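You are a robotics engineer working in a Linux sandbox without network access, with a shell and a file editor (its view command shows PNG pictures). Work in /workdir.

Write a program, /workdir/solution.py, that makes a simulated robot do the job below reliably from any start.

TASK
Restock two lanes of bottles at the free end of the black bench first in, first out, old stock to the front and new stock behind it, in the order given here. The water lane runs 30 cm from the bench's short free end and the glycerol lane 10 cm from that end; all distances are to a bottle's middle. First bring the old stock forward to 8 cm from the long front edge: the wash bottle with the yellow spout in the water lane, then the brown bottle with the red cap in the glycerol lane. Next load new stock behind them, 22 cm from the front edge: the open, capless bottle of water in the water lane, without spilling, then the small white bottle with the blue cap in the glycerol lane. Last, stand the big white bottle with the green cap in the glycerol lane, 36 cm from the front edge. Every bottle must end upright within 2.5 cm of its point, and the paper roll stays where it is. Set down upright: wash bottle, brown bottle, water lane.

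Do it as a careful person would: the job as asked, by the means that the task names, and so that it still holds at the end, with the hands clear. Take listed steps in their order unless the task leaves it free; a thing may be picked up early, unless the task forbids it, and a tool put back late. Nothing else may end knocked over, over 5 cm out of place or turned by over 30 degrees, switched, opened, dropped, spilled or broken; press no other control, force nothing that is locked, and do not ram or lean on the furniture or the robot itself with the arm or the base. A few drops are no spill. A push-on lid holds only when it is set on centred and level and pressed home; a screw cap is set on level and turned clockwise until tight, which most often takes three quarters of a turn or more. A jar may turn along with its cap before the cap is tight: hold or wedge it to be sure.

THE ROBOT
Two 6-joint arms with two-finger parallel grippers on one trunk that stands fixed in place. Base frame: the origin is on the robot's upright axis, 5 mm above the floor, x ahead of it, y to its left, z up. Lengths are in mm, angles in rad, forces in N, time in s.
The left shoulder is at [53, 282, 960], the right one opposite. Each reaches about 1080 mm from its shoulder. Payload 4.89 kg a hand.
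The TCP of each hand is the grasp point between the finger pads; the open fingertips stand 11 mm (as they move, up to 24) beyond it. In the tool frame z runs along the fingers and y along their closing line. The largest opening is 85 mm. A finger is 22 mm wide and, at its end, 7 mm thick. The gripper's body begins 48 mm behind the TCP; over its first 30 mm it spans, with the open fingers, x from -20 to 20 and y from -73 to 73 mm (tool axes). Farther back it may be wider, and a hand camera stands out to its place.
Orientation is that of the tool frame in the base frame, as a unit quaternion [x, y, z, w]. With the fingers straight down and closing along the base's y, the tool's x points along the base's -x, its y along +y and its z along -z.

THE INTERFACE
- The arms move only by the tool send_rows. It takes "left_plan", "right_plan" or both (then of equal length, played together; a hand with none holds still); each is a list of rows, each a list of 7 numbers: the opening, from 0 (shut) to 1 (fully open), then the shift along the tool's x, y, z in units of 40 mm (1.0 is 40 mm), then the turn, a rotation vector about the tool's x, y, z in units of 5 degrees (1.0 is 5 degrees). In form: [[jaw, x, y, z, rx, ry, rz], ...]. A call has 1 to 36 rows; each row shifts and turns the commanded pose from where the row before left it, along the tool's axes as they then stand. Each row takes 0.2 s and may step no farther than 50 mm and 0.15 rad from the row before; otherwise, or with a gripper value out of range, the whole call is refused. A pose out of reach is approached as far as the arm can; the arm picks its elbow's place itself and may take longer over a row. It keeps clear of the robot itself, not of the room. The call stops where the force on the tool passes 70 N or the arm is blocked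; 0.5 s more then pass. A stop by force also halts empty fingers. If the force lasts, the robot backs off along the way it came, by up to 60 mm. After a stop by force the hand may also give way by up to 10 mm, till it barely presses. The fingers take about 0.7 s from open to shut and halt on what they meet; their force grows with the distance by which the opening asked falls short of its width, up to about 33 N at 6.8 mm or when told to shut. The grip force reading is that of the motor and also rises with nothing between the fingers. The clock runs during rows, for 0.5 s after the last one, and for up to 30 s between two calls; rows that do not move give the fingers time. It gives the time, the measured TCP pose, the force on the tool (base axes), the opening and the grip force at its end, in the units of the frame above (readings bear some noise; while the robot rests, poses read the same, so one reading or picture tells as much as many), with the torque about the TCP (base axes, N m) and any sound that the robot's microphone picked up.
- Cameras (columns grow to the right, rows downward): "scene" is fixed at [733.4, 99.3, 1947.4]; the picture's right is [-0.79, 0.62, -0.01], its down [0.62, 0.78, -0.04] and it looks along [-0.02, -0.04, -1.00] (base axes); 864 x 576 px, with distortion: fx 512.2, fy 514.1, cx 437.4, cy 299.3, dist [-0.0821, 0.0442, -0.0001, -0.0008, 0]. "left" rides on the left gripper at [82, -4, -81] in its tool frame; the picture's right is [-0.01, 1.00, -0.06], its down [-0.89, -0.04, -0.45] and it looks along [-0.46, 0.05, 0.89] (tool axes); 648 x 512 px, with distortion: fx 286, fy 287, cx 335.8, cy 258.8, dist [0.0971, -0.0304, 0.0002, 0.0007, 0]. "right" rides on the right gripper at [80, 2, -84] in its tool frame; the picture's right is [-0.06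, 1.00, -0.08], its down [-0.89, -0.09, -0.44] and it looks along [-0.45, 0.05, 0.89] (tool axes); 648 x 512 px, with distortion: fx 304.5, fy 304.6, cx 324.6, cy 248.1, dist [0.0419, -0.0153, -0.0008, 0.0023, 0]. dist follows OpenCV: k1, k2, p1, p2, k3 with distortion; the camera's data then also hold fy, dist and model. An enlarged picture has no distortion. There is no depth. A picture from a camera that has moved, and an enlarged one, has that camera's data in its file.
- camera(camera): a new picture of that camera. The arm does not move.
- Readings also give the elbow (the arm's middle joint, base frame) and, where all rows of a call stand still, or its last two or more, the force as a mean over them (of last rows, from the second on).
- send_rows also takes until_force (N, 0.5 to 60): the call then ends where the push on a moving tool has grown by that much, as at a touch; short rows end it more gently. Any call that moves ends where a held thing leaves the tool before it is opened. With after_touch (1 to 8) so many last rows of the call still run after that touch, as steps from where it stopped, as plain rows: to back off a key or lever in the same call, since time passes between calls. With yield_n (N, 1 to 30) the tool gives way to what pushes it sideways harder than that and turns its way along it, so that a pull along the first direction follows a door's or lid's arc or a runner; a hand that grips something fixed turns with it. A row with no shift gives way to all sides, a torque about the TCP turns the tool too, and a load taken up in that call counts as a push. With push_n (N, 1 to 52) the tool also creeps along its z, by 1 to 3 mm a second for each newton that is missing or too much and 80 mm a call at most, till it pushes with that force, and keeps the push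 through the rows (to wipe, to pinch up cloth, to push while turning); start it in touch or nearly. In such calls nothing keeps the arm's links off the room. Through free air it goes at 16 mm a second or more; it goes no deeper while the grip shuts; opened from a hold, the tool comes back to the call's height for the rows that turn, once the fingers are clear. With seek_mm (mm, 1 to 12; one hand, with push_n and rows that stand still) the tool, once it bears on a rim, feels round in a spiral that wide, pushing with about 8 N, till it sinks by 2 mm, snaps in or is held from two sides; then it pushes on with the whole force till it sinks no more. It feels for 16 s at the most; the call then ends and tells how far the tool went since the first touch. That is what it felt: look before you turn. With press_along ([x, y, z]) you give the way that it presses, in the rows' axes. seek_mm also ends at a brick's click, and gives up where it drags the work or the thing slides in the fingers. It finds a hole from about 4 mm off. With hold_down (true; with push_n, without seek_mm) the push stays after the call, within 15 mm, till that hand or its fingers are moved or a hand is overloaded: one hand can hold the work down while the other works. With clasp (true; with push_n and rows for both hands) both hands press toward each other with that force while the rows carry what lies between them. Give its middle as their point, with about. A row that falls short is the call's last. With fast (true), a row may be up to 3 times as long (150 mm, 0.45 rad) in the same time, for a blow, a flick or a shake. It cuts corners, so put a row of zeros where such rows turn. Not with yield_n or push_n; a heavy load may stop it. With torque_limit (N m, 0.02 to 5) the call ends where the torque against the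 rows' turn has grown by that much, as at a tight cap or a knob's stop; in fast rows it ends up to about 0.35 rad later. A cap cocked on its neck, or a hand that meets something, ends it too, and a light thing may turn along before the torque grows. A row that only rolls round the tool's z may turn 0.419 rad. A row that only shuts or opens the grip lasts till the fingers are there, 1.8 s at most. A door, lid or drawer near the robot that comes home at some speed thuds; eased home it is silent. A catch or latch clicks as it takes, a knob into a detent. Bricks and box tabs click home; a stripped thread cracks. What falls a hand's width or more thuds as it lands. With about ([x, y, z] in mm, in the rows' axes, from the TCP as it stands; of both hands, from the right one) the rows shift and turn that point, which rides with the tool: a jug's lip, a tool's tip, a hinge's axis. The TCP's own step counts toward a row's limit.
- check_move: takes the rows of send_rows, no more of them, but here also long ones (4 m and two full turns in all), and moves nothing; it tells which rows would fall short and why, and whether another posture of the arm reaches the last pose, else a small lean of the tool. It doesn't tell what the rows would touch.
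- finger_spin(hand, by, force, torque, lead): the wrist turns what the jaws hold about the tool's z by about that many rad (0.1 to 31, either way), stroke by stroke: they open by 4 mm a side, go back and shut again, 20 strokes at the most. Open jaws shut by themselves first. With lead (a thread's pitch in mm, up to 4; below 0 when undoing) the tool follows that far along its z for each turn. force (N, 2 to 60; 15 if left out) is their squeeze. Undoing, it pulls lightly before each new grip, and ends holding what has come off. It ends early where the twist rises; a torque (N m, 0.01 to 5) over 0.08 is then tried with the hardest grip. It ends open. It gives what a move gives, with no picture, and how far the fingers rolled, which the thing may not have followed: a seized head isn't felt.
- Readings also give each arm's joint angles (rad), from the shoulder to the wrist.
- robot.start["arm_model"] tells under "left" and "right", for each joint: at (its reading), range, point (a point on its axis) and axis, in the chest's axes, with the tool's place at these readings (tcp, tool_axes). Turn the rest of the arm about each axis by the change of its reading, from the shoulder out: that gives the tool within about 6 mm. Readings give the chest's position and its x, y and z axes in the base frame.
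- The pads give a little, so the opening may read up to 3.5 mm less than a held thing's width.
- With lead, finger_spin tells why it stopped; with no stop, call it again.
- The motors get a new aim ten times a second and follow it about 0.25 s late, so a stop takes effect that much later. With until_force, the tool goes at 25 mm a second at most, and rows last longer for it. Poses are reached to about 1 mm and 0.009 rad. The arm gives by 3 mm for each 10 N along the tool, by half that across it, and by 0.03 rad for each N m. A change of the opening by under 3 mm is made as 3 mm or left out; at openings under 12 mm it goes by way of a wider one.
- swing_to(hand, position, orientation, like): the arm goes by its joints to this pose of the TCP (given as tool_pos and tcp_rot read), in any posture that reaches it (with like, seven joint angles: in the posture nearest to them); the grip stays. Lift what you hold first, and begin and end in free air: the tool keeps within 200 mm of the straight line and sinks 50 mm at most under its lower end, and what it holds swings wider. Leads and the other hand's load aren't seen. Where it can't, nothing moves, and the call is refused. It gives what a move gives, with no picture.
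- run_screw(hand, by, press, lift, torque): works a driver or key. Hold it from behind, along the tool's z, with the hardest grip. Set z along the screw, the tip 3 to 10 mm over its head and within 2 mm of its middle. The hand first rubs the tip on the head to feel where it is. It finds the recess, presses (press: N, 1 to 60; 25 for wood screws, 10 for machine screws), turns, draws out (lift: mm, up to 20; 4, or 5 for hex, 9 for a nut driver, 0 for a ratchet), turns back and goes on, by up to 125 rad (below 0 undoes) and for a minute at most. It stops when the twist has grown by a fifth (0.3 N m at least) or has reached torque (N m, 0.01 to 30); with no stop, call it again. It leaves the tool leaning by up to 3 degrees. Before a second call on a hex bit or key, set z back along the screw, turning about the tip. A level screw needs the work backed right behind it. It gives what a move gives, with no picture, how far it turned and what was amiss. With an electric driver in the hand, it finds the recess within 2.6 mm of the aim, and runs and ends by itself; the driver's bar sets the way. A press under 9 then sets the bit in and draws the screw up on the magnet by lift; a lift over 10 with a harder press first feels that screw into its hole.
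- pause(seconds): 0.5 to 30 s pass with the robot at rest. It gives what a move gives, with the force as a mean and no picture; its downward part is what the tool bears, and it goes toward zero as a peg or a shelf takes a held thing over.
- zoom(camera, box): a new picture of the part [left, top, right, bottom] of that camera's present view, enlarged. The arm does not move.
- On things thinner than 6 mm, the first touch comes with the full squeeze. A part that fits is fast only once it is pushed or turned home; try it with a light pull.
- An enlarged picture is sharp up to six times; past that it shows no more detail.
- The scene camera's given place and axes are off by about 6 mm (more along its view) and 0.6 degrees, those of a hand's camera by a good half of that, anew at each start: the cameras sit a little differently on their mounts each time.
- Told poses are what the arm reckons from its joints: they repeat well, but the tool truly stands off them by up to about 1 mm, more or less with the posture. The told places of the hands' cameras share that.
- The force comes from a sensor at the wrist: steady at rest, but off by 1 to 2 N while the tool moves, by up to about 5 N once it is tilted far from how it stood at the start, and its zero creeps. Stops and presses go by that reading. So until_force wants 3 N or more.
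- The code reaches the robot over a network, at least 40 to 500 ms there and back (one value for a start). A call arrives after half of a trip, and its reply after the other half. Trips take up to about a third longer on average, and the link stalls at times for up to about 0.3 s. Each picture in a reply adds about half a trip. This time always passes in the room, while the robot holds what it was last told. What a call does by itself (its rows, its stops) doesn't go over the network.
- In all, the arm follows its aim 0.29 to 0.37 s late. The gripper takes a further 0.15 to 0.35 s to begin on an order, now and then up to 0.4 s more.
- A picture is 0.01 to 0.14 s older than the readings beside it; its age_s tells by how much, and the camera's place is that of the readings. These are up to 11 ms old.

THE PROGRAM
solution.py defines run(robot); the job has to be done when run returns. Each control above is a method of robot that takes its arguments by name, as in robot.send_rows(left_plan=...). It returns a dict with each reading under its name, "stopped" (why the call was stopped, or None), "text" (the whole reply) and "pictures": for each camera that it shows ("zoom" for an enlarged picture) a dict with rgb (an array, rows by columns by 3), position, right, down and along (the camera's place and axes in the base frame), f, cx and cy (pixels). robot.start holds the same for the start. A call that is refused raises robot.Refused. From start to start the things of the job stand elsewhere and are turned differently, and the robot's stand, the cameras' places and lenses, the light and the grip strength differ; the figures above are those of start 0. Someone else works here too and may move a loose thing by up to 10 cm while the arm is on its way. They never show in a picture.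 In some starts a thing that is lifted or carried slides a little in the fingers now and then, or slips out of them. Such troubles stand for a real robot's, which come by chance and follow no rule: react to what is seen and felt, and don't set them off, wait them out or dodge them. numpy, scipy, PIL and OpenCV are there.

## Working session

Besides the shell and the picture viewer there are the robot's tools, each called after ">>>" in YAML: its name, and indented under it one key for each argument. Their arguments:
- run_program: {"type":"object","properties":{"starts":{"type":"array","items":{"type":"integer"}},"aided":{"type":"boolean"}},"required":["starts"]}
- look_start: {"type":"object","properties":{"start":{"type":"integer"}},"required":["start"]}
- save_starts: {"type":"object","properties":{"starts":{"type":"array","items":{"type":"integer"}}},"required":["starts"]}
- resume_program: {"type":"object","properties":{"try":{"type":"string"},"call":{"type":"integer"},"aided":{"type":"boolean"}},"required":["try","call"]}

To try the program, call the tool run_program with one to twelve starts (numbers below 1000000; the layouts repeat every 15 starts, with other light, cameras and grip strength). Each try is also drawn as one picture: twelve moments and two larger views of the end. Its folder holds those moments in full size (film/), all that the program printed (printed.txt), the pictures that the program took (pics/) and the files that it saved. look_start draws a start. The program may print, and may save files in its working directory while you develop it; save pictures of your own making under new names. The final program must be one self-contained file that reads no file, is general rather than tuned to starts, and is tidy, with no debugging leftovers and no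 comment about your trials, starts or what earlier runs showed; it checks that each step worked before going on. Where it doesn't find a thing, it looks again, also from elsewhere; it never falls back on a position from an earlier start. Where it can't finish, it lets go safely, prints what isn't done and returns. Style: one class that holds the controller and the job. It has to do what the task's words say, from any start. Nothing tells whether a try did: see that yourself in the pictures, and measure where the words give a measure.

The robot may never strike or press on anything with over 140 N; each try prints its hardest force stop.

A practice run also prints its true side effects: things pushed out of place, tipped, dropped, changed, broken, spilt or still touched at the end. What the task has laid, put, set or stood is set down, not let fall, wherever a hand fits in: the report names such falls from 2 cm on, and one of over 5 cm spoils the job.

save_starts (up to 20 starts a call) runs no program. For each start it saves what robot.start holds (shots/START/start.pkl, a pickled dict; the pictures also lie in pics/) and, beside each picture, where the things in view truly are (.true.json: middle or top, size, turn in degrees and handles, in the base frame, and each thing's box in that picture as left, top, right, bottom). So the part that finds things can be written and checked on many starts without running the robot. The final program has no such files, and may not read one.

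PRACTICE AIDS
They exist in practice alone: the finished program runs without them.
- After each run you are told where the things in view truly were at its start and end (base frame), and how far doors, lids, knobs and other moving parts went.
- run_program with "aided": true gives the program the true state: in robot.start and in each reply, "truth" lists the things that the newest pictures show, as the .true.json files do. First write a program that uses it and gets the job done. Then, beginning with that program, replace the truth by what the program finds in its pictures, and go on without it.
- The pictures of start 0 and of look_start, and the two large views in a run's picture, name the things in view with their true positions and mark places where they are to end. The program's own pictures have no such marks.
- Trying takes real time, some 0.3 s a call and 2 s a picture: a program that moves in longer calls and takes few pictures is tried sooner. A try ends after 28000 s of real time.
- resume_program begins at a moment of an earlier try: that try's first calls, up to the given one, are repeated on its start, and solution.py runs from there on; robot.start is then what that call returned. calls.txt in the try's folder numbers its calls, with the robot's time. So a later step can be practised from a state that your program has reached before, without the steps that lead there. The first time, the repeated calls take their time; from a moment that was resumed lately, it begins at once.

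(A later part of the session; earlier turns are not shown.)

View /tmp/m.png

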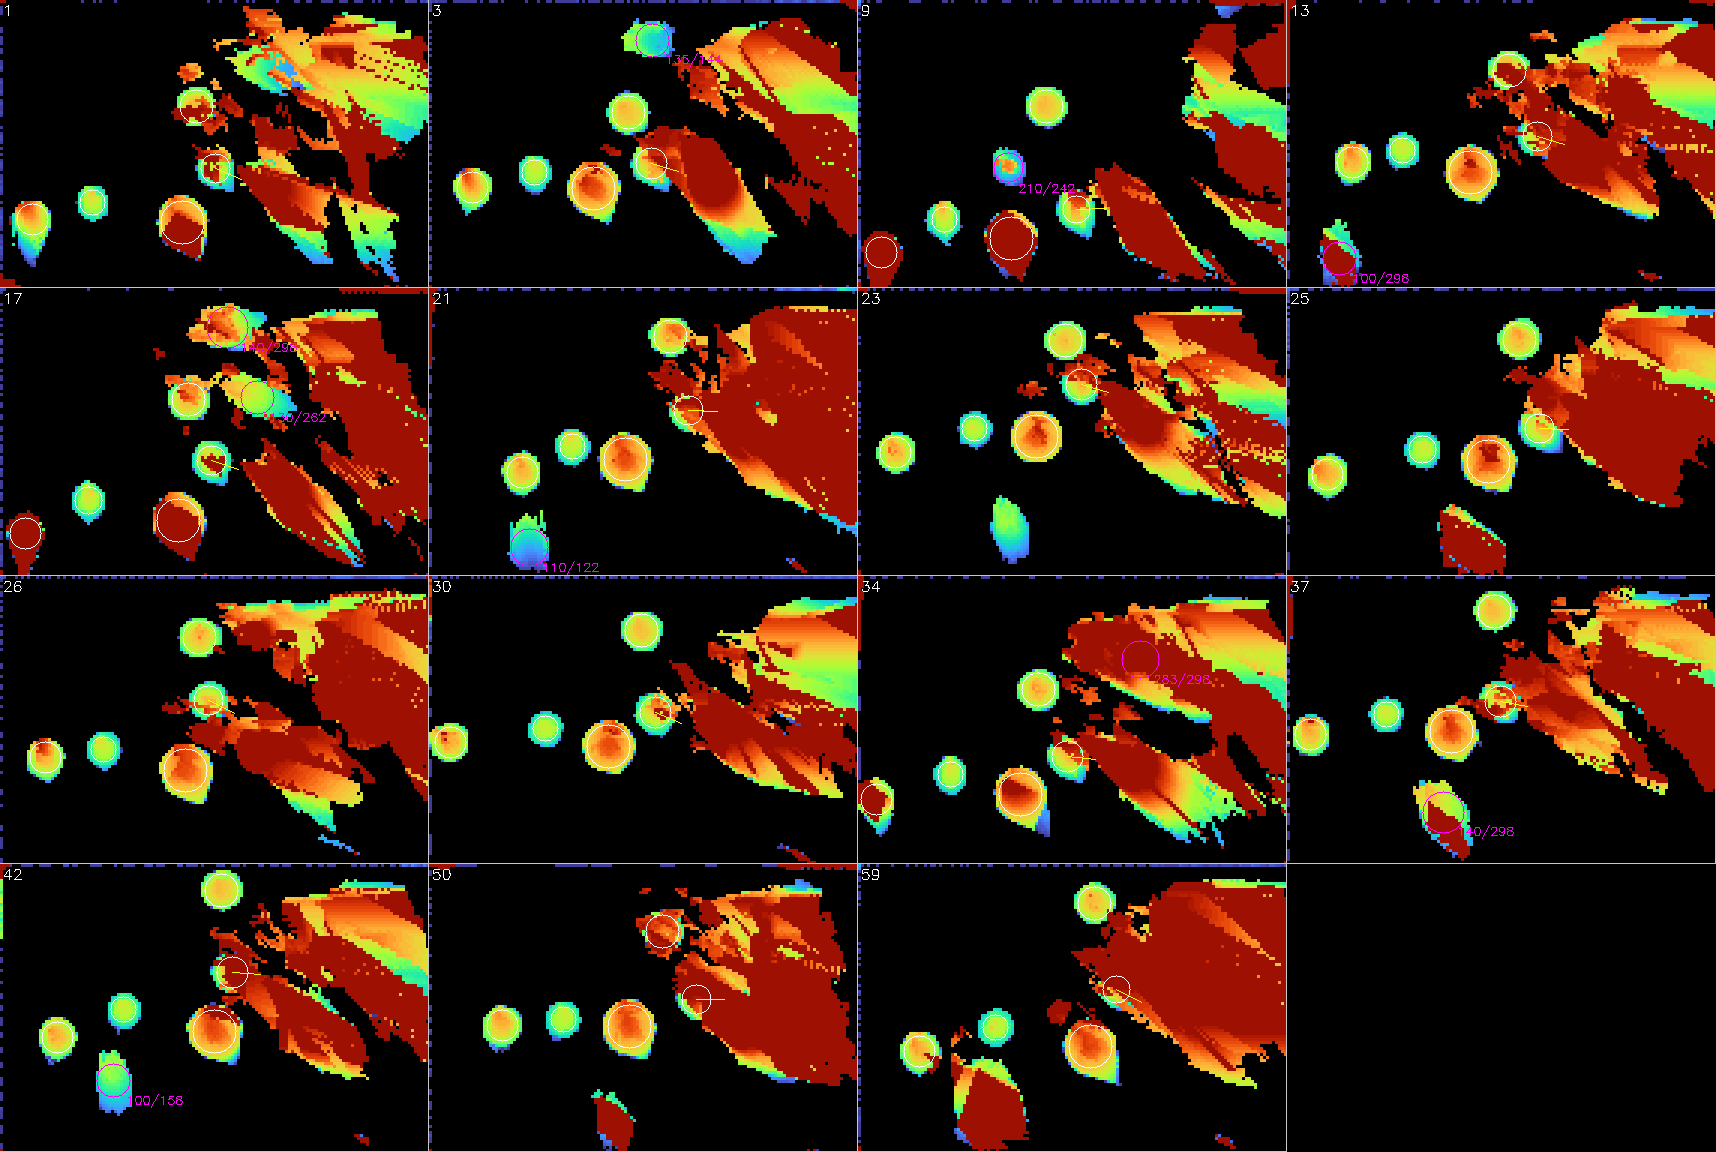

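```bash
cd /workdir && ls && wc -l src/*.py && cat src/0_head.py src/1_init.py src/2_geom.py src/3_views.py
```

```text
arm.py
coarse.py
dev.py
e1.py
e2.py
e3.py
ed.py
exp_base.py
kin.py
mont.py
off.py
pics
quiet.py
runs
shots
solution.py
src
start0
t1.py
t2.py
tab.py
   63 src/0_head.py
   11 src/1_init.py
   87 src/2_geom.py
   92 src/3_views.py
  146 src/4_fit.py
  112 src/5_find.py
   58 src/6_map.py
  569 total
"""Restock two lanes of bottles at the free end of the bench, first in, first out.

Lengths are in mm, angles in rad, forces in N.  Bench coordinates are (u, v, h): the distance
from the short free end, the distance from the long front edge and the height over the top.
A hand's pose is (x, y, z, yaw, pitch, roll) in the base frame; pitch is the fingers' dip below
the horizontal, and at roll 0 the hand camera is underneath, at +-pi on top.
"""
import cv2
import numpy as np
from scipy import ndimage
from scipy.spatial.transform import Rotation

# The steps in their order: which bottle, and its place (u, v).
PLACES = {"wash": (300, 80), "brown": (100, 80), "water": (300, 220),
          "small": (100, 220), "big": (100, 360)}

# How each bottle is recognised.  hue: the cap's range in degrees.  size: a first guess of body
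# radius, height to the cap's top, cap radius, cap height and the shoulder's height under the cap;
# the cameras then measure them.
KINDS = {
    "wash": {"label": "wash bottle", "hue": (28, 68), "size": (37, 162, 21, 20, 38)},
    "brown": {"label": "brown bottle", "hue": (-25, 14), "size": (38, 190, 18, 22, 42)},
    "small": {"label": "small white bottle", "hue": (195, 240), "size": (32, 150, 18, 22, 42)},
    "big": {"label": "big white bottle", "hue": (100, 170), "size": (52, 240, 18, 22, 44)},
    "water": {"label": "open water bottle", "hue": None, "size": (40, 180, 24, 20, 40)},
}
SIZE_SPREAD = np.array([0.05, 0.05, 0.05, 0.06, 0.15])

# Furniture as boxes in bench coordinates: (lower corner, upper corner).
BENCH = ((0, 0, -900), (1450, 690, 0))
FIXTURES = [((-3000, 670, -900), (3000, 2000, 3000)),   # wall with the bench's upstand
            ((285, 395, 555), (3000, 900, 3000)),       # low wall cabinet
            ((-3000, 395, 735), (300, 900, 3000)),      # high wall cabinet
            ((-430, 475, 245), (-80, 900, 760)),        # towel dispenser
            ((-390, 500, 175), (-120, 900, 300))]       # the towel that hangs from it

# The robot.  Arms: upper arm, forearm, sideways step, wrist link and wrist-to-TCP lengths.
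SIDES = {"left": 1, "right": -1}
ARM_BASE = np.array([60.0, 420.0, 960.0])
UPPER_ARM, FOREARM, WRIST_STEP, WRIST_LINK, TOOL_LENGTH = 425.0, 392.0, 134.0, 100.0, 242.0
TRUNK = [((-130, -560, 700), (175, 560, 805)), ((-140, -60, 700), (10, 60, 1900))]
# Balls (x, y, z, radius) in the tool frame that enclose wrist, gripper, cameras and fingers.
HAND_BALLS = np.array([
    (0, 0, -258, 46), (0, 0, -215, 44), (0, 0, -175, 44), (0, 0, -135, 43), (0, 0, -97, 42),
    (-48, 0, -85, 32), (55, 0, -100, 15), (88, 0, -93, 24), (0, 20, -68, 27), (0, -20, -68, 27),
    (0, 52, -62, 26), (0, -52, -62, 26), (0, 50, -32, 19), (0, -50, -32, 19),
    (0, 49, 0, 14), (0, -49, 0, 14)], float)
# Boxes in the tool frame for one half of the open gripper, which its own camera can't see past.
GRIPPER_BOXES = [((-12, 40, -30), (12, 58, 13)), ((-21, 34, -50), (16, 66, -26)),
                 ((-21, 24, -80), (16, 78, -40)), ((-66, 0, -110), (-30, 26, -46))]

# The map of the other things on the bench: its cell, its extent in cells, and the height that
# is taken as filled wherever the cameras haven't seen through.
CELL = 7.0
MAP_SHAPE = (143, 96)
CLUTTER_HEIGHT = 300.0

UP = np.array([0.0, 0.0, 1.0])


class Restocker:
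    """Looks at the bench, plans each bottle's way round the other things and moves it."""

    def __init__(self, robot):
        self.robot = robot
        self.reading = robot.start
        self.rng = np.random.default_rng(0)
        # What the cameras measure.  Cameras: shift and turn of the mount.  Bench: its corner
        # and heading.  Bottles: x, y and size.
        self.model = {camera: np.zeros(6) for camera in ("scene", "left", "right")}
        self.sizes = {}
        self.pose = {hand: self.measured_pose(hand, np.array([0, 0, 0, 0, np.pi / 2, 0]))
                     for hand in SIDES}

    # ------------------------------------------------------------------ geometry

    @staticmethod
    def bench_axes(bench):
        cos, sin = np.cos(bench[3]), np.sin(bench[3])
        return np.array([[cos, sin, 0], [sin, -cos, 0], [0, 0, 1]])

    def to_bench(self, points):
        bench = self.model["bench"]
        return (points - bench[:3]) @ self.bench_axes(bench)

    def from_bench(self, points):
        bench = self.model["bench"]
        return np.asarray(points, float) @ self.bench_axes(bench) + bench[:3]

    def foot(self, name):
        return np.r_[self.model[name][:2], self.model["bench"][2]]

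    @staticmethod
    def box_distance(points, box):
        beyond = np.maximum(np.array(box[0]) - points, points - np.array(box[1]))
        return np.linalg.norm(np.maximum(beyond, 0), axis=-1) + np.minimum(beyond.max(-1), 0)

    @staticmethod
    def hits_box(eye, rays, box, reach=np.inf):
        rays = np.where(rays == 0, 1e-9, rays)
        first, second = (np.array(box[0]) - eye) / rays, (np.array(box[1]) - eye) / rays
        enter, leave = np.minimum(first, second).max(-1), np.maximum(first, second).min(-1)
        return (enter < leave) & (leave > 0) & (enter < reach)

    @staticmethod
    def tool_axes(poses):
        """The tool's x, y and z axes, as rows, for each pose."""
        yaw, pitch, roll = poses[..., 3], poses[..., 4], poses[..., 5, None]
        z = np.stack([np.cos(pitch) * np.cos(yaw), np.cos(pitch) * np.sin(yaw), -np.sin(pitch)], -1)
        y = np.stack([-np.sin(yaw), np.cos(yaw), 0 * yaw], -1)
        x = np.cross(y, z)
        cos, sin = np.cos(roll), np.sin(roll)
        return np.stack([x * cos + y * sin, y * cos - x * sin, z], -2)

    def measured_pose(self, hand, near):
        """The hand's pose as read, with the angles that lie closest to those of `near`."""
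        axes = Rotation.from_quat(self.reading[hand + "_tcp_rot"]).as_matrix().T
        pose = np.r_[self.reading[hand + "_tool_pos"], near[3:]]
        for _ in range(30):
            now = self.tool_axes(pose)
            slope = (self.tool_axes(pose + 1e-4 * np.eye(6)[3:]) - now).reshape(3, 9) / 1e-4
            pose[3:] += np.linalg.solve(slope @ slope.T + 0.05 * np.eye(3), slope @ (axes - now).ravel())
        return pose

    def arm_balls(self, hand, poses):
        """Balls that enclose the arm at each pose (middles, radii), and its reserve of reach."""
        def dot(a, b):
            return np.einsum("...i,...i", a, b)

        side = SIDES[hand]
        base = ARM_BASE * [1, side, 1]
        axes = self.tool_axes(poses)
        tool_x, tool_z = axes[..., 0, :], axes[..., 2, :]
        wrist = poses[..., :3] - TOOL_LENGTH * tool_z - base
        radius = np.maximum(np.hypot(wrist[..., 0], wrist[..., 1]), WRIST_STEP + 1)
        swing = np.arctan2(wrist[..., 1], wrist[..., 0]) + side * np.arcsin(WRIST_STEP / radius)
        out = np.stack([np.cos(swing), np.sin(swing), 0 * swing], -1)
        inward = side * np.cross(out, UP)
        dip = np.arctan2(-dot(tool_z, out), -tool_z[..., 2])
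        link = np.cos(dip)[..., None] * out - np.sin(dip)[..., None] * UP
        end = wrist - WRIST_LINK * link - WRIST_STEP * inward
        span = np.linalg.norm(end, axis=-1)
        cos = np.clip((span ** 2 - UPPER_ARM ** 2 - FOREARM ** 2) / (2 * UPPER_ARM * FOREARM), -1, 1)
        bend = np.arccos(cos)
        lean = (np.arctan2(dot(end, out), end[..., 2])
                - np.arctan2(FOREARM * np.sin(bend), UPPER_ARM + FOREARM * cos))
        elbow = UPPER_ARM * (np.sin(lean)[..., None] * out + np.cos(lean)[..., None] * UP)
        twist = np.arctan2(dot(tool_x, np.cross(link, tool_z)), -dot(tool_x, link))
        twist = poses[..., 5] + (twist - poses[..., 5] + np.pi) % (2 * np.pi) - np.pi
        reserve = np.minimum.reduce([
            2 * (UPPER_ARM + FOREARM - 4 - span), span - 250, radius - 230, 300 * (2.99 - abs(twist)),
            300 * (4.68 - lean - bend + dip), 300 * (0.93 - abs(dot(tool_z, inward)))])
        balls = [(elbow * k + 138 * inward, 56) for k in (0.4, 0.55, 0.7, 0.85)]
        balls += [(elbow + k * inward, 64) for k in (0, 70, 140)]
        balls += [(elbow + (end - elbow) * k / 8, 54 if k == 1 else 46) for k in range(1, 8)]
        balls += [(end + k * inward, 45) for k in (-13, 40, 90)]
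        balls += [(end + WRIST_STEP * inward + k * link, 45) for k in (-12, 50, 112)]
        middles = np.concatenate([np.stack([ball[0] for ball in balls], -2) + base,
                                  poses[..., None, :3] + HAND_BALLS[:, :3] @ axes], -2)
        return middles, np.r_[[ball[1] for ball in balls], HAND_BALLS[:, 3]], reserve

    # ------------------------------------------------------------------ pictures

    def camera_frame(self, view, mount=None):
        """A view's place and its axes (right, down, along), corrected for the mount's error."""
        mount = self.model[view["camera"]] if mount is None else mount
        axes = np.array([view["right"], view["down"], view["along"]])
        return view["position"] + mount[:3] @ axes, cv2.Rodrigues(mount[3:])[0] @ axes

    def project(self, view, points, mount=None):
        eye, axes = self.camera_frame(view, mount)
        local = (points - eye) @ axes.T
        depth = np.maximum(local[..., 2], 1.0)
        x, y = local[..., 0] / depth, local[..., 1] / depth
        k1, k2, p1, p2, k3 = view["dist"]
        r2 = np.minimum(x * x + y * y, view["widest"])
        inside = r2 < view["widest"]
        gain = 1 + r2 * (k1 + r2 * (k2 + r2 * k3))
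        column = x * gain + inside * (2 * p1 * x * y + p2 * (r2 + 2 * x * x))
        row = y * gain + inside * (p1 * (r2 + 2 * y * y) + 2 * p2 * x * y)
        return np.stack([column * view["f"] + view["cx"], row * view["fy"] + view["cy"]], -1)

    @staticmethod
    def lookup(layer, pixels):
        """A layer's values at the nearest pixels; zero outside the picture."""
        height, width = layer.shape
        column = np.rint(np.clip(pixels[..., 0], -1, width)).astype(int)
        row = np.rint(np.clip(pixels[..., 1], -1, height)).astype(int)
        inside = (column >= 0) & (column < width) & (row >= 0) & (row < height)
        return layer[row * inside, column * inside] * inside

    def make_view(self, camera, picture):
        """A picture with its sight lines and the mask of what the robot itself hides in it."""
        view = {"fy": picture["f"], "dist": np.zeros(5), **picture, "camera": camera}
        height, width = view["rgb"].shape[:2]
        k1, k2, _, _, k3 = view["dist"]
        true = np.linspace(0, 2.2, 200)
        seen = true * (1 + k1 * true ** 2 + k2 * true ** 4 + k3 * true ** 6)
        true, seen = true[:seen.argmax() + 1], seen[:seen.argmax() + 1]
        view["widest"] = true[-1] ** 2
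        x, y = np.meshgrid((np.arange(1.5, width, 4) - view["cx"]) / view["f"],
                           (np.arange(1.5, height, 4) - view["cy"]) / view["fy"])
        off_axis = np.hypot(x, y) + 1e-9
        gain = np.interp(off_axis, seen, true) / off_axis
        eye, axes = self.camera_frame(view)
        rays = np.stack([x * gain, y * gain, np.ones_like(x)], -1) @ axes
        rays /= np.linalg.norm(rays, axis=-1, keepdims=True)
        hidden = (off_axis > 0.92 * seen[-1]) | self.hits_box(eye, rays, TRUNK[1])
        for hand, pose in self.pose.items():
            middles, radii, _ = self.arm_balls(hand, pose)
            if hand == camera:
                middles, radii = middles[:-len(HAND_BALLS)], radii[:-len(HAND_BALLS)]
                for mirror in (1, -1):
                    tool = self.tool_axes(pose) * [[1], [mirror], [1]]
                    for box in GRIPPER_BOXES:
                        hidden |= self.hits_box(tool @ (eye - pose[:3]), rays @ tool.T, box)
            offsets = middles - eye
            tangents = np.sqrt(np.maximum((offsets ** 2).sum(1) - (radii + 12) ** 2, 0))
            hidden |= (rays @ offsets.T > tangents).any(-1)
        view["rays"], view["hidden"] = rays, ndimage.binary_dilation(hidden, iterations=2)
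        view["open"] = self.full_size(view, ~view["hidden"])
        if "bench" in self.model:
            self.add_colours(view)
        return view

    @staticmethod
    def full_size(view, mask):
        return cv2.resize(mask.astype(np.uint8), view["rgb"].shape[1::-1], interpolation=cv2.INTER_NEAREST) > 0

    def add_colours(self, view):
        """Masks what the wall furniture hides, and takes out the colour cast by the grey bench."""
        eye = self.to_bench(self.camera_frame(view)[0])
        rays = view["rays"] @ self.bench_axes(self.model["bench"])
        to_top = eye[2] / np.maximum(-rays[..., 2], 1e-6)
        hidden = view["hidden"].copy()
        for box in FIXTURES[1:]:
            if eye[2] > box[0][2] + 250:
                hidden |= self.hits_box(eye, rays, box, to_top)
        view["open"] = self.full_size(view, ~hidden)
        spots = eye + rays * to_top[..., None]
        top = ndimage.binary_erosion(self.box_distance(spots, BENCH) < 0.1, border_value=1)
        view["top"] = top = self.full_size(view, top & ~hidden)
        colour = cv2.GaussianBlur(view["rgb"].astype(np.float32), (0, 0), 0.8)
        grey = colour[top if top.sum() > 5000 else view["open"] | (not view["open"].any())][::7] + 2
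        view["colour"] = colour / np.median(grey / grey.mean(1, keepdims=True), axis=0)
        view["hsv"] = cv2.cvtColor(view["colour"] / 255, cv2.COLOR_RGB2HSV)

    @staticmethod
    def cap_colour(view, name):
        low, high = KINDS[name]["hue"]
        hue, saturation, value = np.moveaxis(view["hsv"], -1, 0)
        return ((hue - low) % 360 < high - low) & (saturation > 0.25) & (saturation * value > 0.09)
```

```bash
cd /workdir && cat src/4_fit.py src/5_find.py
```

```text
    # ------------------------------------------------------------------ fitting outlines

    def bench_points(self, bench):
        """Points along the front edge and along the free end of the bench's top."""
        front = np.linspace((15, 0, 0), (750, 0, 0), 40)
        end = np.linspace((0, 15, 0), (0, 620, 0), 40)
        return np.concatenate([front, end]) @ self.bench_axes(bench) + bench[:3]

    @staticmethod
    def profile(bottle):
        """Height and radius at a bottle's foot, shoulder, neck and cap."""
        radius, height, cap, cap_height, taper = bottle[2:]
        neck = height - cap_height
        return np.array([(0.5, radius - 3), (5, radius), (neck - taper, radius),
                         (neck - 0.77 * taper, 0.94 * radius), (neck - 2, cap - 2), (neck, cap), (height, cap)])

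    def bottle_points(self, bottle, floor):
        """Rings of points on a bottle: five round the body, then two round the cap or neck."""
        x, y, rings = *bottle[:2], self.profile(bottle)
        angle = np.linspace(0, 2 * np.pi, 36, endpoint=False)
        return np.stack([x + rings[:, 1:] * np.cos(angle), y + rings[:, 1:] * np.sin(angle),
                         floor + rings[:, :1] + 0 * angle], -1).reshape(-1, 3)

    def points_of(self, name, model):
        if name == "bench":
            return self.bench_points(model["bench"])
        return self.bottle_points(model[name], model["bench"][2])

    def bottle_hulls(self, view, name):
        """The pixels of a bottle's points, and which of them outline its body and its cap."""
        pixels = self.project(view, self.points_of(name, self.model)).astype(np.float32)
        if np.abs(pixels).max() > 5000:
            return pixels, []
        split = len(pixels) * 5 // 7
        return pixels, [cv2.convexHull(pixels[:split], returnPoints=False).ravel(),
                        cv2.convexHull(pixels[split:], returnPoints=False).ravel() + split]

    def silhouettes(self, view, names, margin):
        mask = np.zeros(view["open"].shape, np.uint8)
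        for name in names:
            pixels, hulls = self.bottle_hulls(view, name)
            for hull in hulls:
                corners = np.rint(pixels[hull]).astype(np.int32)
                cv2.fillConvexPoly(mask, corners, 1)
                cv2.polylines(mask, [corners], True, 1, 2 * margin + 1)
        return mask > 0

    def outline(self, view, name):
        """Samples of a thing's visible outline, as weights on its points, and their normals."""
        eye = self.camera_frame(view)[0]
        points = self.points_of(name, self.model)
        blend, normals, visible = np.eye(len(points)), [], view["open"]
        bottles = [other for other in KINDS if other in self.model]
        if name == "bench":
            tangents = np.gradient(self.project(view, points).reshape(2, -1, 2), axis=1).reshape(-1, 2)
            # Seen from outside, the slab's dark side face lies against the floor instead.
            keep = np.repeat(self.to_bench(eye)[1::-1] > 10, len(points) // 2)
            weights, normals = blend[keep], tangents[keep, ::-1] * [1, -1]
        else:
            pixels, hulls = self.bottle_hulls(view, name)
            weights, normals = blend[:0], np.zeros((0, 2))
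            for hull, count in zip(hulls, (44, 26)):
                following = np.roll(hull, -1)
                sides = pixels[following] - pixels[hull]
                run = np.r_[0, np.cumsum(np.linalg.norm(sides, axis=1))]
                at = np.interp((np.arange(count) + 0.5) / count * run[-1], run, np.arange(len(run)))
                index, part = at.astype(int) % len(hull), (at % 1)[:, None]
                mixed = blend[hull[index]] * (1 - part) + blend[following[index]] * part
                if hull is hulls[0]:
                    keep = [cv2.pointPolygonTest(pixels[hulls[1]], tuple(map(float, p)), True) < -2
                            for p in mixed @ pixels]
                else:
                    keep = (mixed @ points[:, 2] > points[:, 2].max() - 12) | bool(KINDS[name]["hue"])
                weights = np.r_[weights, mixed[keep]]
                normals = np.r_[normals, sides[index][keep][:, ::-1] * [1, -1]]
            # Clear plastic shows only against the dark top.
            visible = visible if KINDS[name]["hue"] else view["top"]
            distance = np.linalg.norm(self.foot(name) - eye)
            bottles = [other for other in bottles if np.linalg.norm(self.foot(other) - eye) < distance]
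        visible = visible & ~self.silhouettes(view, bottles, 2)
        keep = self.lookup(visible, self.project(view, weights @ points))
        normals = normals[keep]
        return weights[keep], normals / (np.linalg.norm(normals, axis=1, keepdims=True) + 1e-9)

    def match_edges(self, view, name, reach):
        """Finds the picture's edge within `reach` mm of each sample of a thing's outline."""
        weights, normals = self.outline(view, name)
        if len(weights) < 6:
            return None
        points = weights @ self.points_of(name, self.model)
        pixels = self.project(view, points)
        eye, axes = self.camera_frame(view)
        scale = view["f"] / np.maximum((points - eye) @ axes[2], 30)
        window = np.maximum(reach * scale, 2.5)[:, None]
        steps = np.arange(-np.ceil(window.max()) - 2, np.ceil(window.max()) + 3)
        line = (pixels[:, None] + steps[:, None] * normals[:, None]).astype(np.float32)
        colour = cv2.remap(view["colour"], line[..., 0], line[..., 1], cv2.INTER_LINEAR,
                           borderMode=cv2.BORDER_REPLICATE)
        slope = np.linalg.norm(colour[:, 2:] - colour[:, :-2], axis=-1)
        before, peak, after, steps = slope[:, :-2], slope[:, 1:-1], slope[:, 2:], steps[2:-2]
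        contrast = peak / (colour[:, 2:-2].mean(-1) + 30)
        merit = np.sqrt(contrast) * (1 - (steps / (window + 1)) ** 2)
        merit *= (peak >= before) & (peak > after) & (contrast > 0.12) & (np.abs(steps) <= window)
        best = (np.arange(len(points)), merit.argmax(1))
        curve = np.minimum(before[best] - 2 * peak[best] + after[best], -1e-6)
        shift = steps[best[1]] + np.clip((before[best] - after[best]) / (2 * curve), -0.5, 0.5)
        return {"weights": weights, "normals": normals, "scale": scale, "shift": shift,
                "found": merit[best] > 0, "pixels": pixels}

    def fit(self, views, names, priors, reaches):
        """Moves the model's entries in `priors` (mean, spread) till the named outlines lie on edges."""
        ends = np.cumsum([len(self.model[key]) for key in priors])
        slots = {key: slice(end - len(self.model[key]), end) for key, end in zip(priors, ends)}
        mean, spread = (np.concatenate(part) for part in zip(*priors.values()))
        for reach in reaches:
            matrix = np.eye(len(mean))
            vector = (mean - np.concatenate([self.model[key] for key in priors])) / spread
            for view in views:
                for name in names:
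                    match = self.match_edges(view, name, reach)
                    if match is None:
                        continue
                    slopes = np.zeros((len(match["shift"]), len(mean)))
                    for key in {view["camera"], name, "bench"} & set(priors):
                        for k, nudge in enumerate(np.diag(spread[slots[key]]) * 0.01):
                            model = {**self.model, key: self.model[key] + nudge}
                            moved = self.project(view, match["weights"] @ self.points_of(name, model),
                                                 model[view["camera"]]) - match["pixels"]
                            slopes[:, slots[key].start + k] = (moved * match["normals"]).sum(1) / 0.01
                    tolerance = np.maximum(0.35 * reach * match["scale"], 0.8)
                    weight = match["found"] / (1 + (match["shift"] / tolerance) ** 2) ** 2
                    weight = weight / (4 + 8 * match["scale"] ** 2)
                    matrix += slopes.T * weight @ slopes
                    vector += slopes.T * weight @ match["shift"]
            change = np.linalg.solve(matrix, vector) * spread
            for key, slot in slots.items():
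                self.model[key] = self.model[key] + change[slot]

    def support(self, views, name):
        """The share of a thing's visible outline that lies on edges in the pictures."""
        slack = 1.8 if self.sizes else 5.0
        matches = [match for match in (self.match_edges(view, name, 2 * slack) for view in views) if match]
        close = [match["found"] & (np.abs(match["shift"]) < np.maximum(slack * match["scale"], 1.2))
                 for match in matches]
        return sum(part.sum() for part in close) / (sum(map(len, close)) + 10)

    # ------------------------------------------------------------------ finding things

    def find_bench(self, views):
        """Seeks the corner where two long dark-to-light edges meet, alike in all views."""
        cell, half = 8.0, 100
        axis = np.arange(-half, half + 1) * cell
        along, across = np.meshgrid(axis, axis, indexing="ij")
        shades = [np.log(cv2.GaussianBlur(view["rgb"].mean(2), (0, 0), 1.5) + 10) for view in views]
        best = 0
        for height in (820, 850, 880, 910, 940):
            middle = np.array([600.0, -100.0, height])
            grid = np.stack([along, across, 0 * along], -1) + middle
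            slope = np.zeros((2, *along.shape), np.float32)
            for view, shade in zip(views, shades):
                pixels = self.project(view, grid)
                plan = np.where(self.lookup(view["open"], pixels), self.lookup(shade, pixels), np.nan)
                change = np.nan_to_num(np.gradient(plan))
                slope += change / np.maximum(np.hypot(*change) / 0.2, 1)
            for heading in np.radians(np.arange(-30, 120, 1.0)):
                cos, sin = np.cos(heading), np.sin(heading)
                rows = ((along * cos + across * sin) / cell + half).astype(np.float32)
                columns = ((along * sin - across * cos) / cell + half).astype(np.float32)
                x, y = (cv2.remap(part, columns, rows, cv2.INTER_LINEAR) for part in slope)
                end = cv2.blur(-x * cos - y * sin, (70, 1), anchor=(0, 0), borderType=cv2.BORDER_CONSTANT)
                front = cv2.blur(y * cos - x * sin, (1, 80), anchor=(0, 0), borderType=cv2.BORDER_CONSTANT)
                score = np.maximum(end, 0) * np.maximum(front, 0)
                if score.max() > best:
                    best, index = score.max(), score.argmax()
                    u, v = along.flat[index], across.flat[index]
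                    self.model["bench"] = np.r_[middle + [u * cos + v * sin, u * sin - v * cos, 0], heading]
        return np.sqrt(best)

    def fit_bench(self, views):
        self.fit(views, ["bench"], {"bench": (self.model["bench"], [40, 40, 40, 0.05])},
                 (50, 50, 40, 30, 20, 12, 8, 8))

    def bottle_scores(self, views, name, spots):
        """How well a bottle of this kind standing at each spot would explain the views."""
        radius, height, cap, cap_height, _ = self.sizes.get(name, KINDS[name]["size"])
        total, count = 0, 1.0
        for view in views:
            aside = np.cross(spots - self.camera_frame(view)[0], UP)
            aside /= np.linalg.norm(aside, axis=-1, keepdims=True) + 1e-9
            if KINDS[name]["hue"]:
                layer, visible, width = self.cap_colour(view, name) * 1.0, view["open"], cap
                levels = height * np.array([0.93, 1, 1.07]) - cap_height / 2
            else:
                others = [other for other in KINDS if other != name and other in self.model]
                layer, width = np.log(view["colour"].min(-1) + 10), radius
                visible = view["open"] & ~self.silhouettes(view, others, 2)
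                levels = height * np.array([0.15, 0.4, 0.65])
            middles = spots + levels[:, None, None, None] * UP
            pixels = [self.project(view, middles + aside * width * k) for k in (0, -0.6, 0.6, -1.5, 1.5)]
            inner, left, right, far_left, far_right = (self.lookup(layer, part) for part in pixels)
            seen = self.lookup(visible, pixels[0])
            if KINDS[name]["hue"]:
                score = (inner + left + right) / 3 - (far_left + far_right) / 2
            else:
                seen = seen & self.lookup(view["top"], pixels[3]) & self.lookup(view["top"], pixels[4])
                score = np.clip(np.minimum(left - far_left, right - far_right) / 0.6, 0, 1)
            total, count = total + seen * score, count + seen
        return (total / count).max(0) if KINDS[name]["hue"] else (total / count).mean(0)

    def fit_bottle(self, views, name, start, reaches=(16, 12, 8, 5, 4)):
        """Fits a bottle from a first guess of its place; returns how well the views bear it out."""
        size = np.array(self.sizes.get(name, KINDS[name]["size"]), float)
        self.model[name] = np.r_[start[:2], size]
        spread = np.r_[20, 20, size * SIZE_SPREAD * (0.01 if name in self.sizes else 1)]
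        self.fit(views, [name], {name: (self.model[name], spread)}, reaches)
        if (np.abs(self.model[name][2:] / size - 1) > 4 * SIZE_SPREAD).any():
            return 0.0
        return self.support(views, name)

    def find_bottle(self, views, name):
        """Searches the whole working area for an upright bottle of this kind."""
        u, v = np.meshgrid(np.arange(10, 900, 8.0), np.arange(10, 660, 8.0), indexing="ij")
        spots = self.from_bench(np.stack([u, v, 0 * u], -1))
        self.model.pop(name, None)
        scores = ndimage.gaussian_filter(self.bottle_scores(views, name, spots), 0.7)
        for other in KINDS:
            if other in self.model:
                scores[np.linalg.norm(spots - self.foot(other), axis=-1) < self.model[other][2] + 20] = 0
        best, found = 0.0, None
        for _ in range(4):
            score, spot = scores.max(), spots.reshape(-1, 3)[scores.argmax()]
            if score < max(0.1, best):
                break
            scores[np.linalg.norm(spots - spot, axis=-1) < 35] = 0
            support = self.fit_bottle(views, name, spot)
            self.note("cand", name, self.to_bench(spot).round(), round(score, 2), round(support, 2))
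            if support > 0.3 and score * support ** 2 > best:
                best, found = score * support ** 2, self.model[name]
        self.model.pop(name, None)
        if found is not None:
            self.model[name] = found
        return found is not None

    def calibrate(self, views):
        """Fits the bench, the bottles and the cameras' mounts together."""
        names = [name for name in KINDS if name in self.model]
        priors = {"bench": (self.model["bench"], [15, 15, 15, 0.02]),
                  "scene": (np.zeros(6), [5, 5, 8, 0.008, 0.008, 0.008])}
        for hand in SIDES:
            priors[hand] = (np.zeros(6), [2.5, 2.5, 3.5, 0.005, 0.005, 0.005])
        for name in names:
            size = np.array(KINDS[name]["size"], float)
            priors[name] = (np.r_[self.model[name][:2], size], np.r_[20, 20, SIZE_SPREAD * size])
        self.fit(views, ["bench"] + names, priors, (20, 16, 12, 8, 6, 4, 4, 3))
        for view in views:
            self.add_colours(view)
        self.sizes.update({name: self.model[name][2:] for name in names})
```

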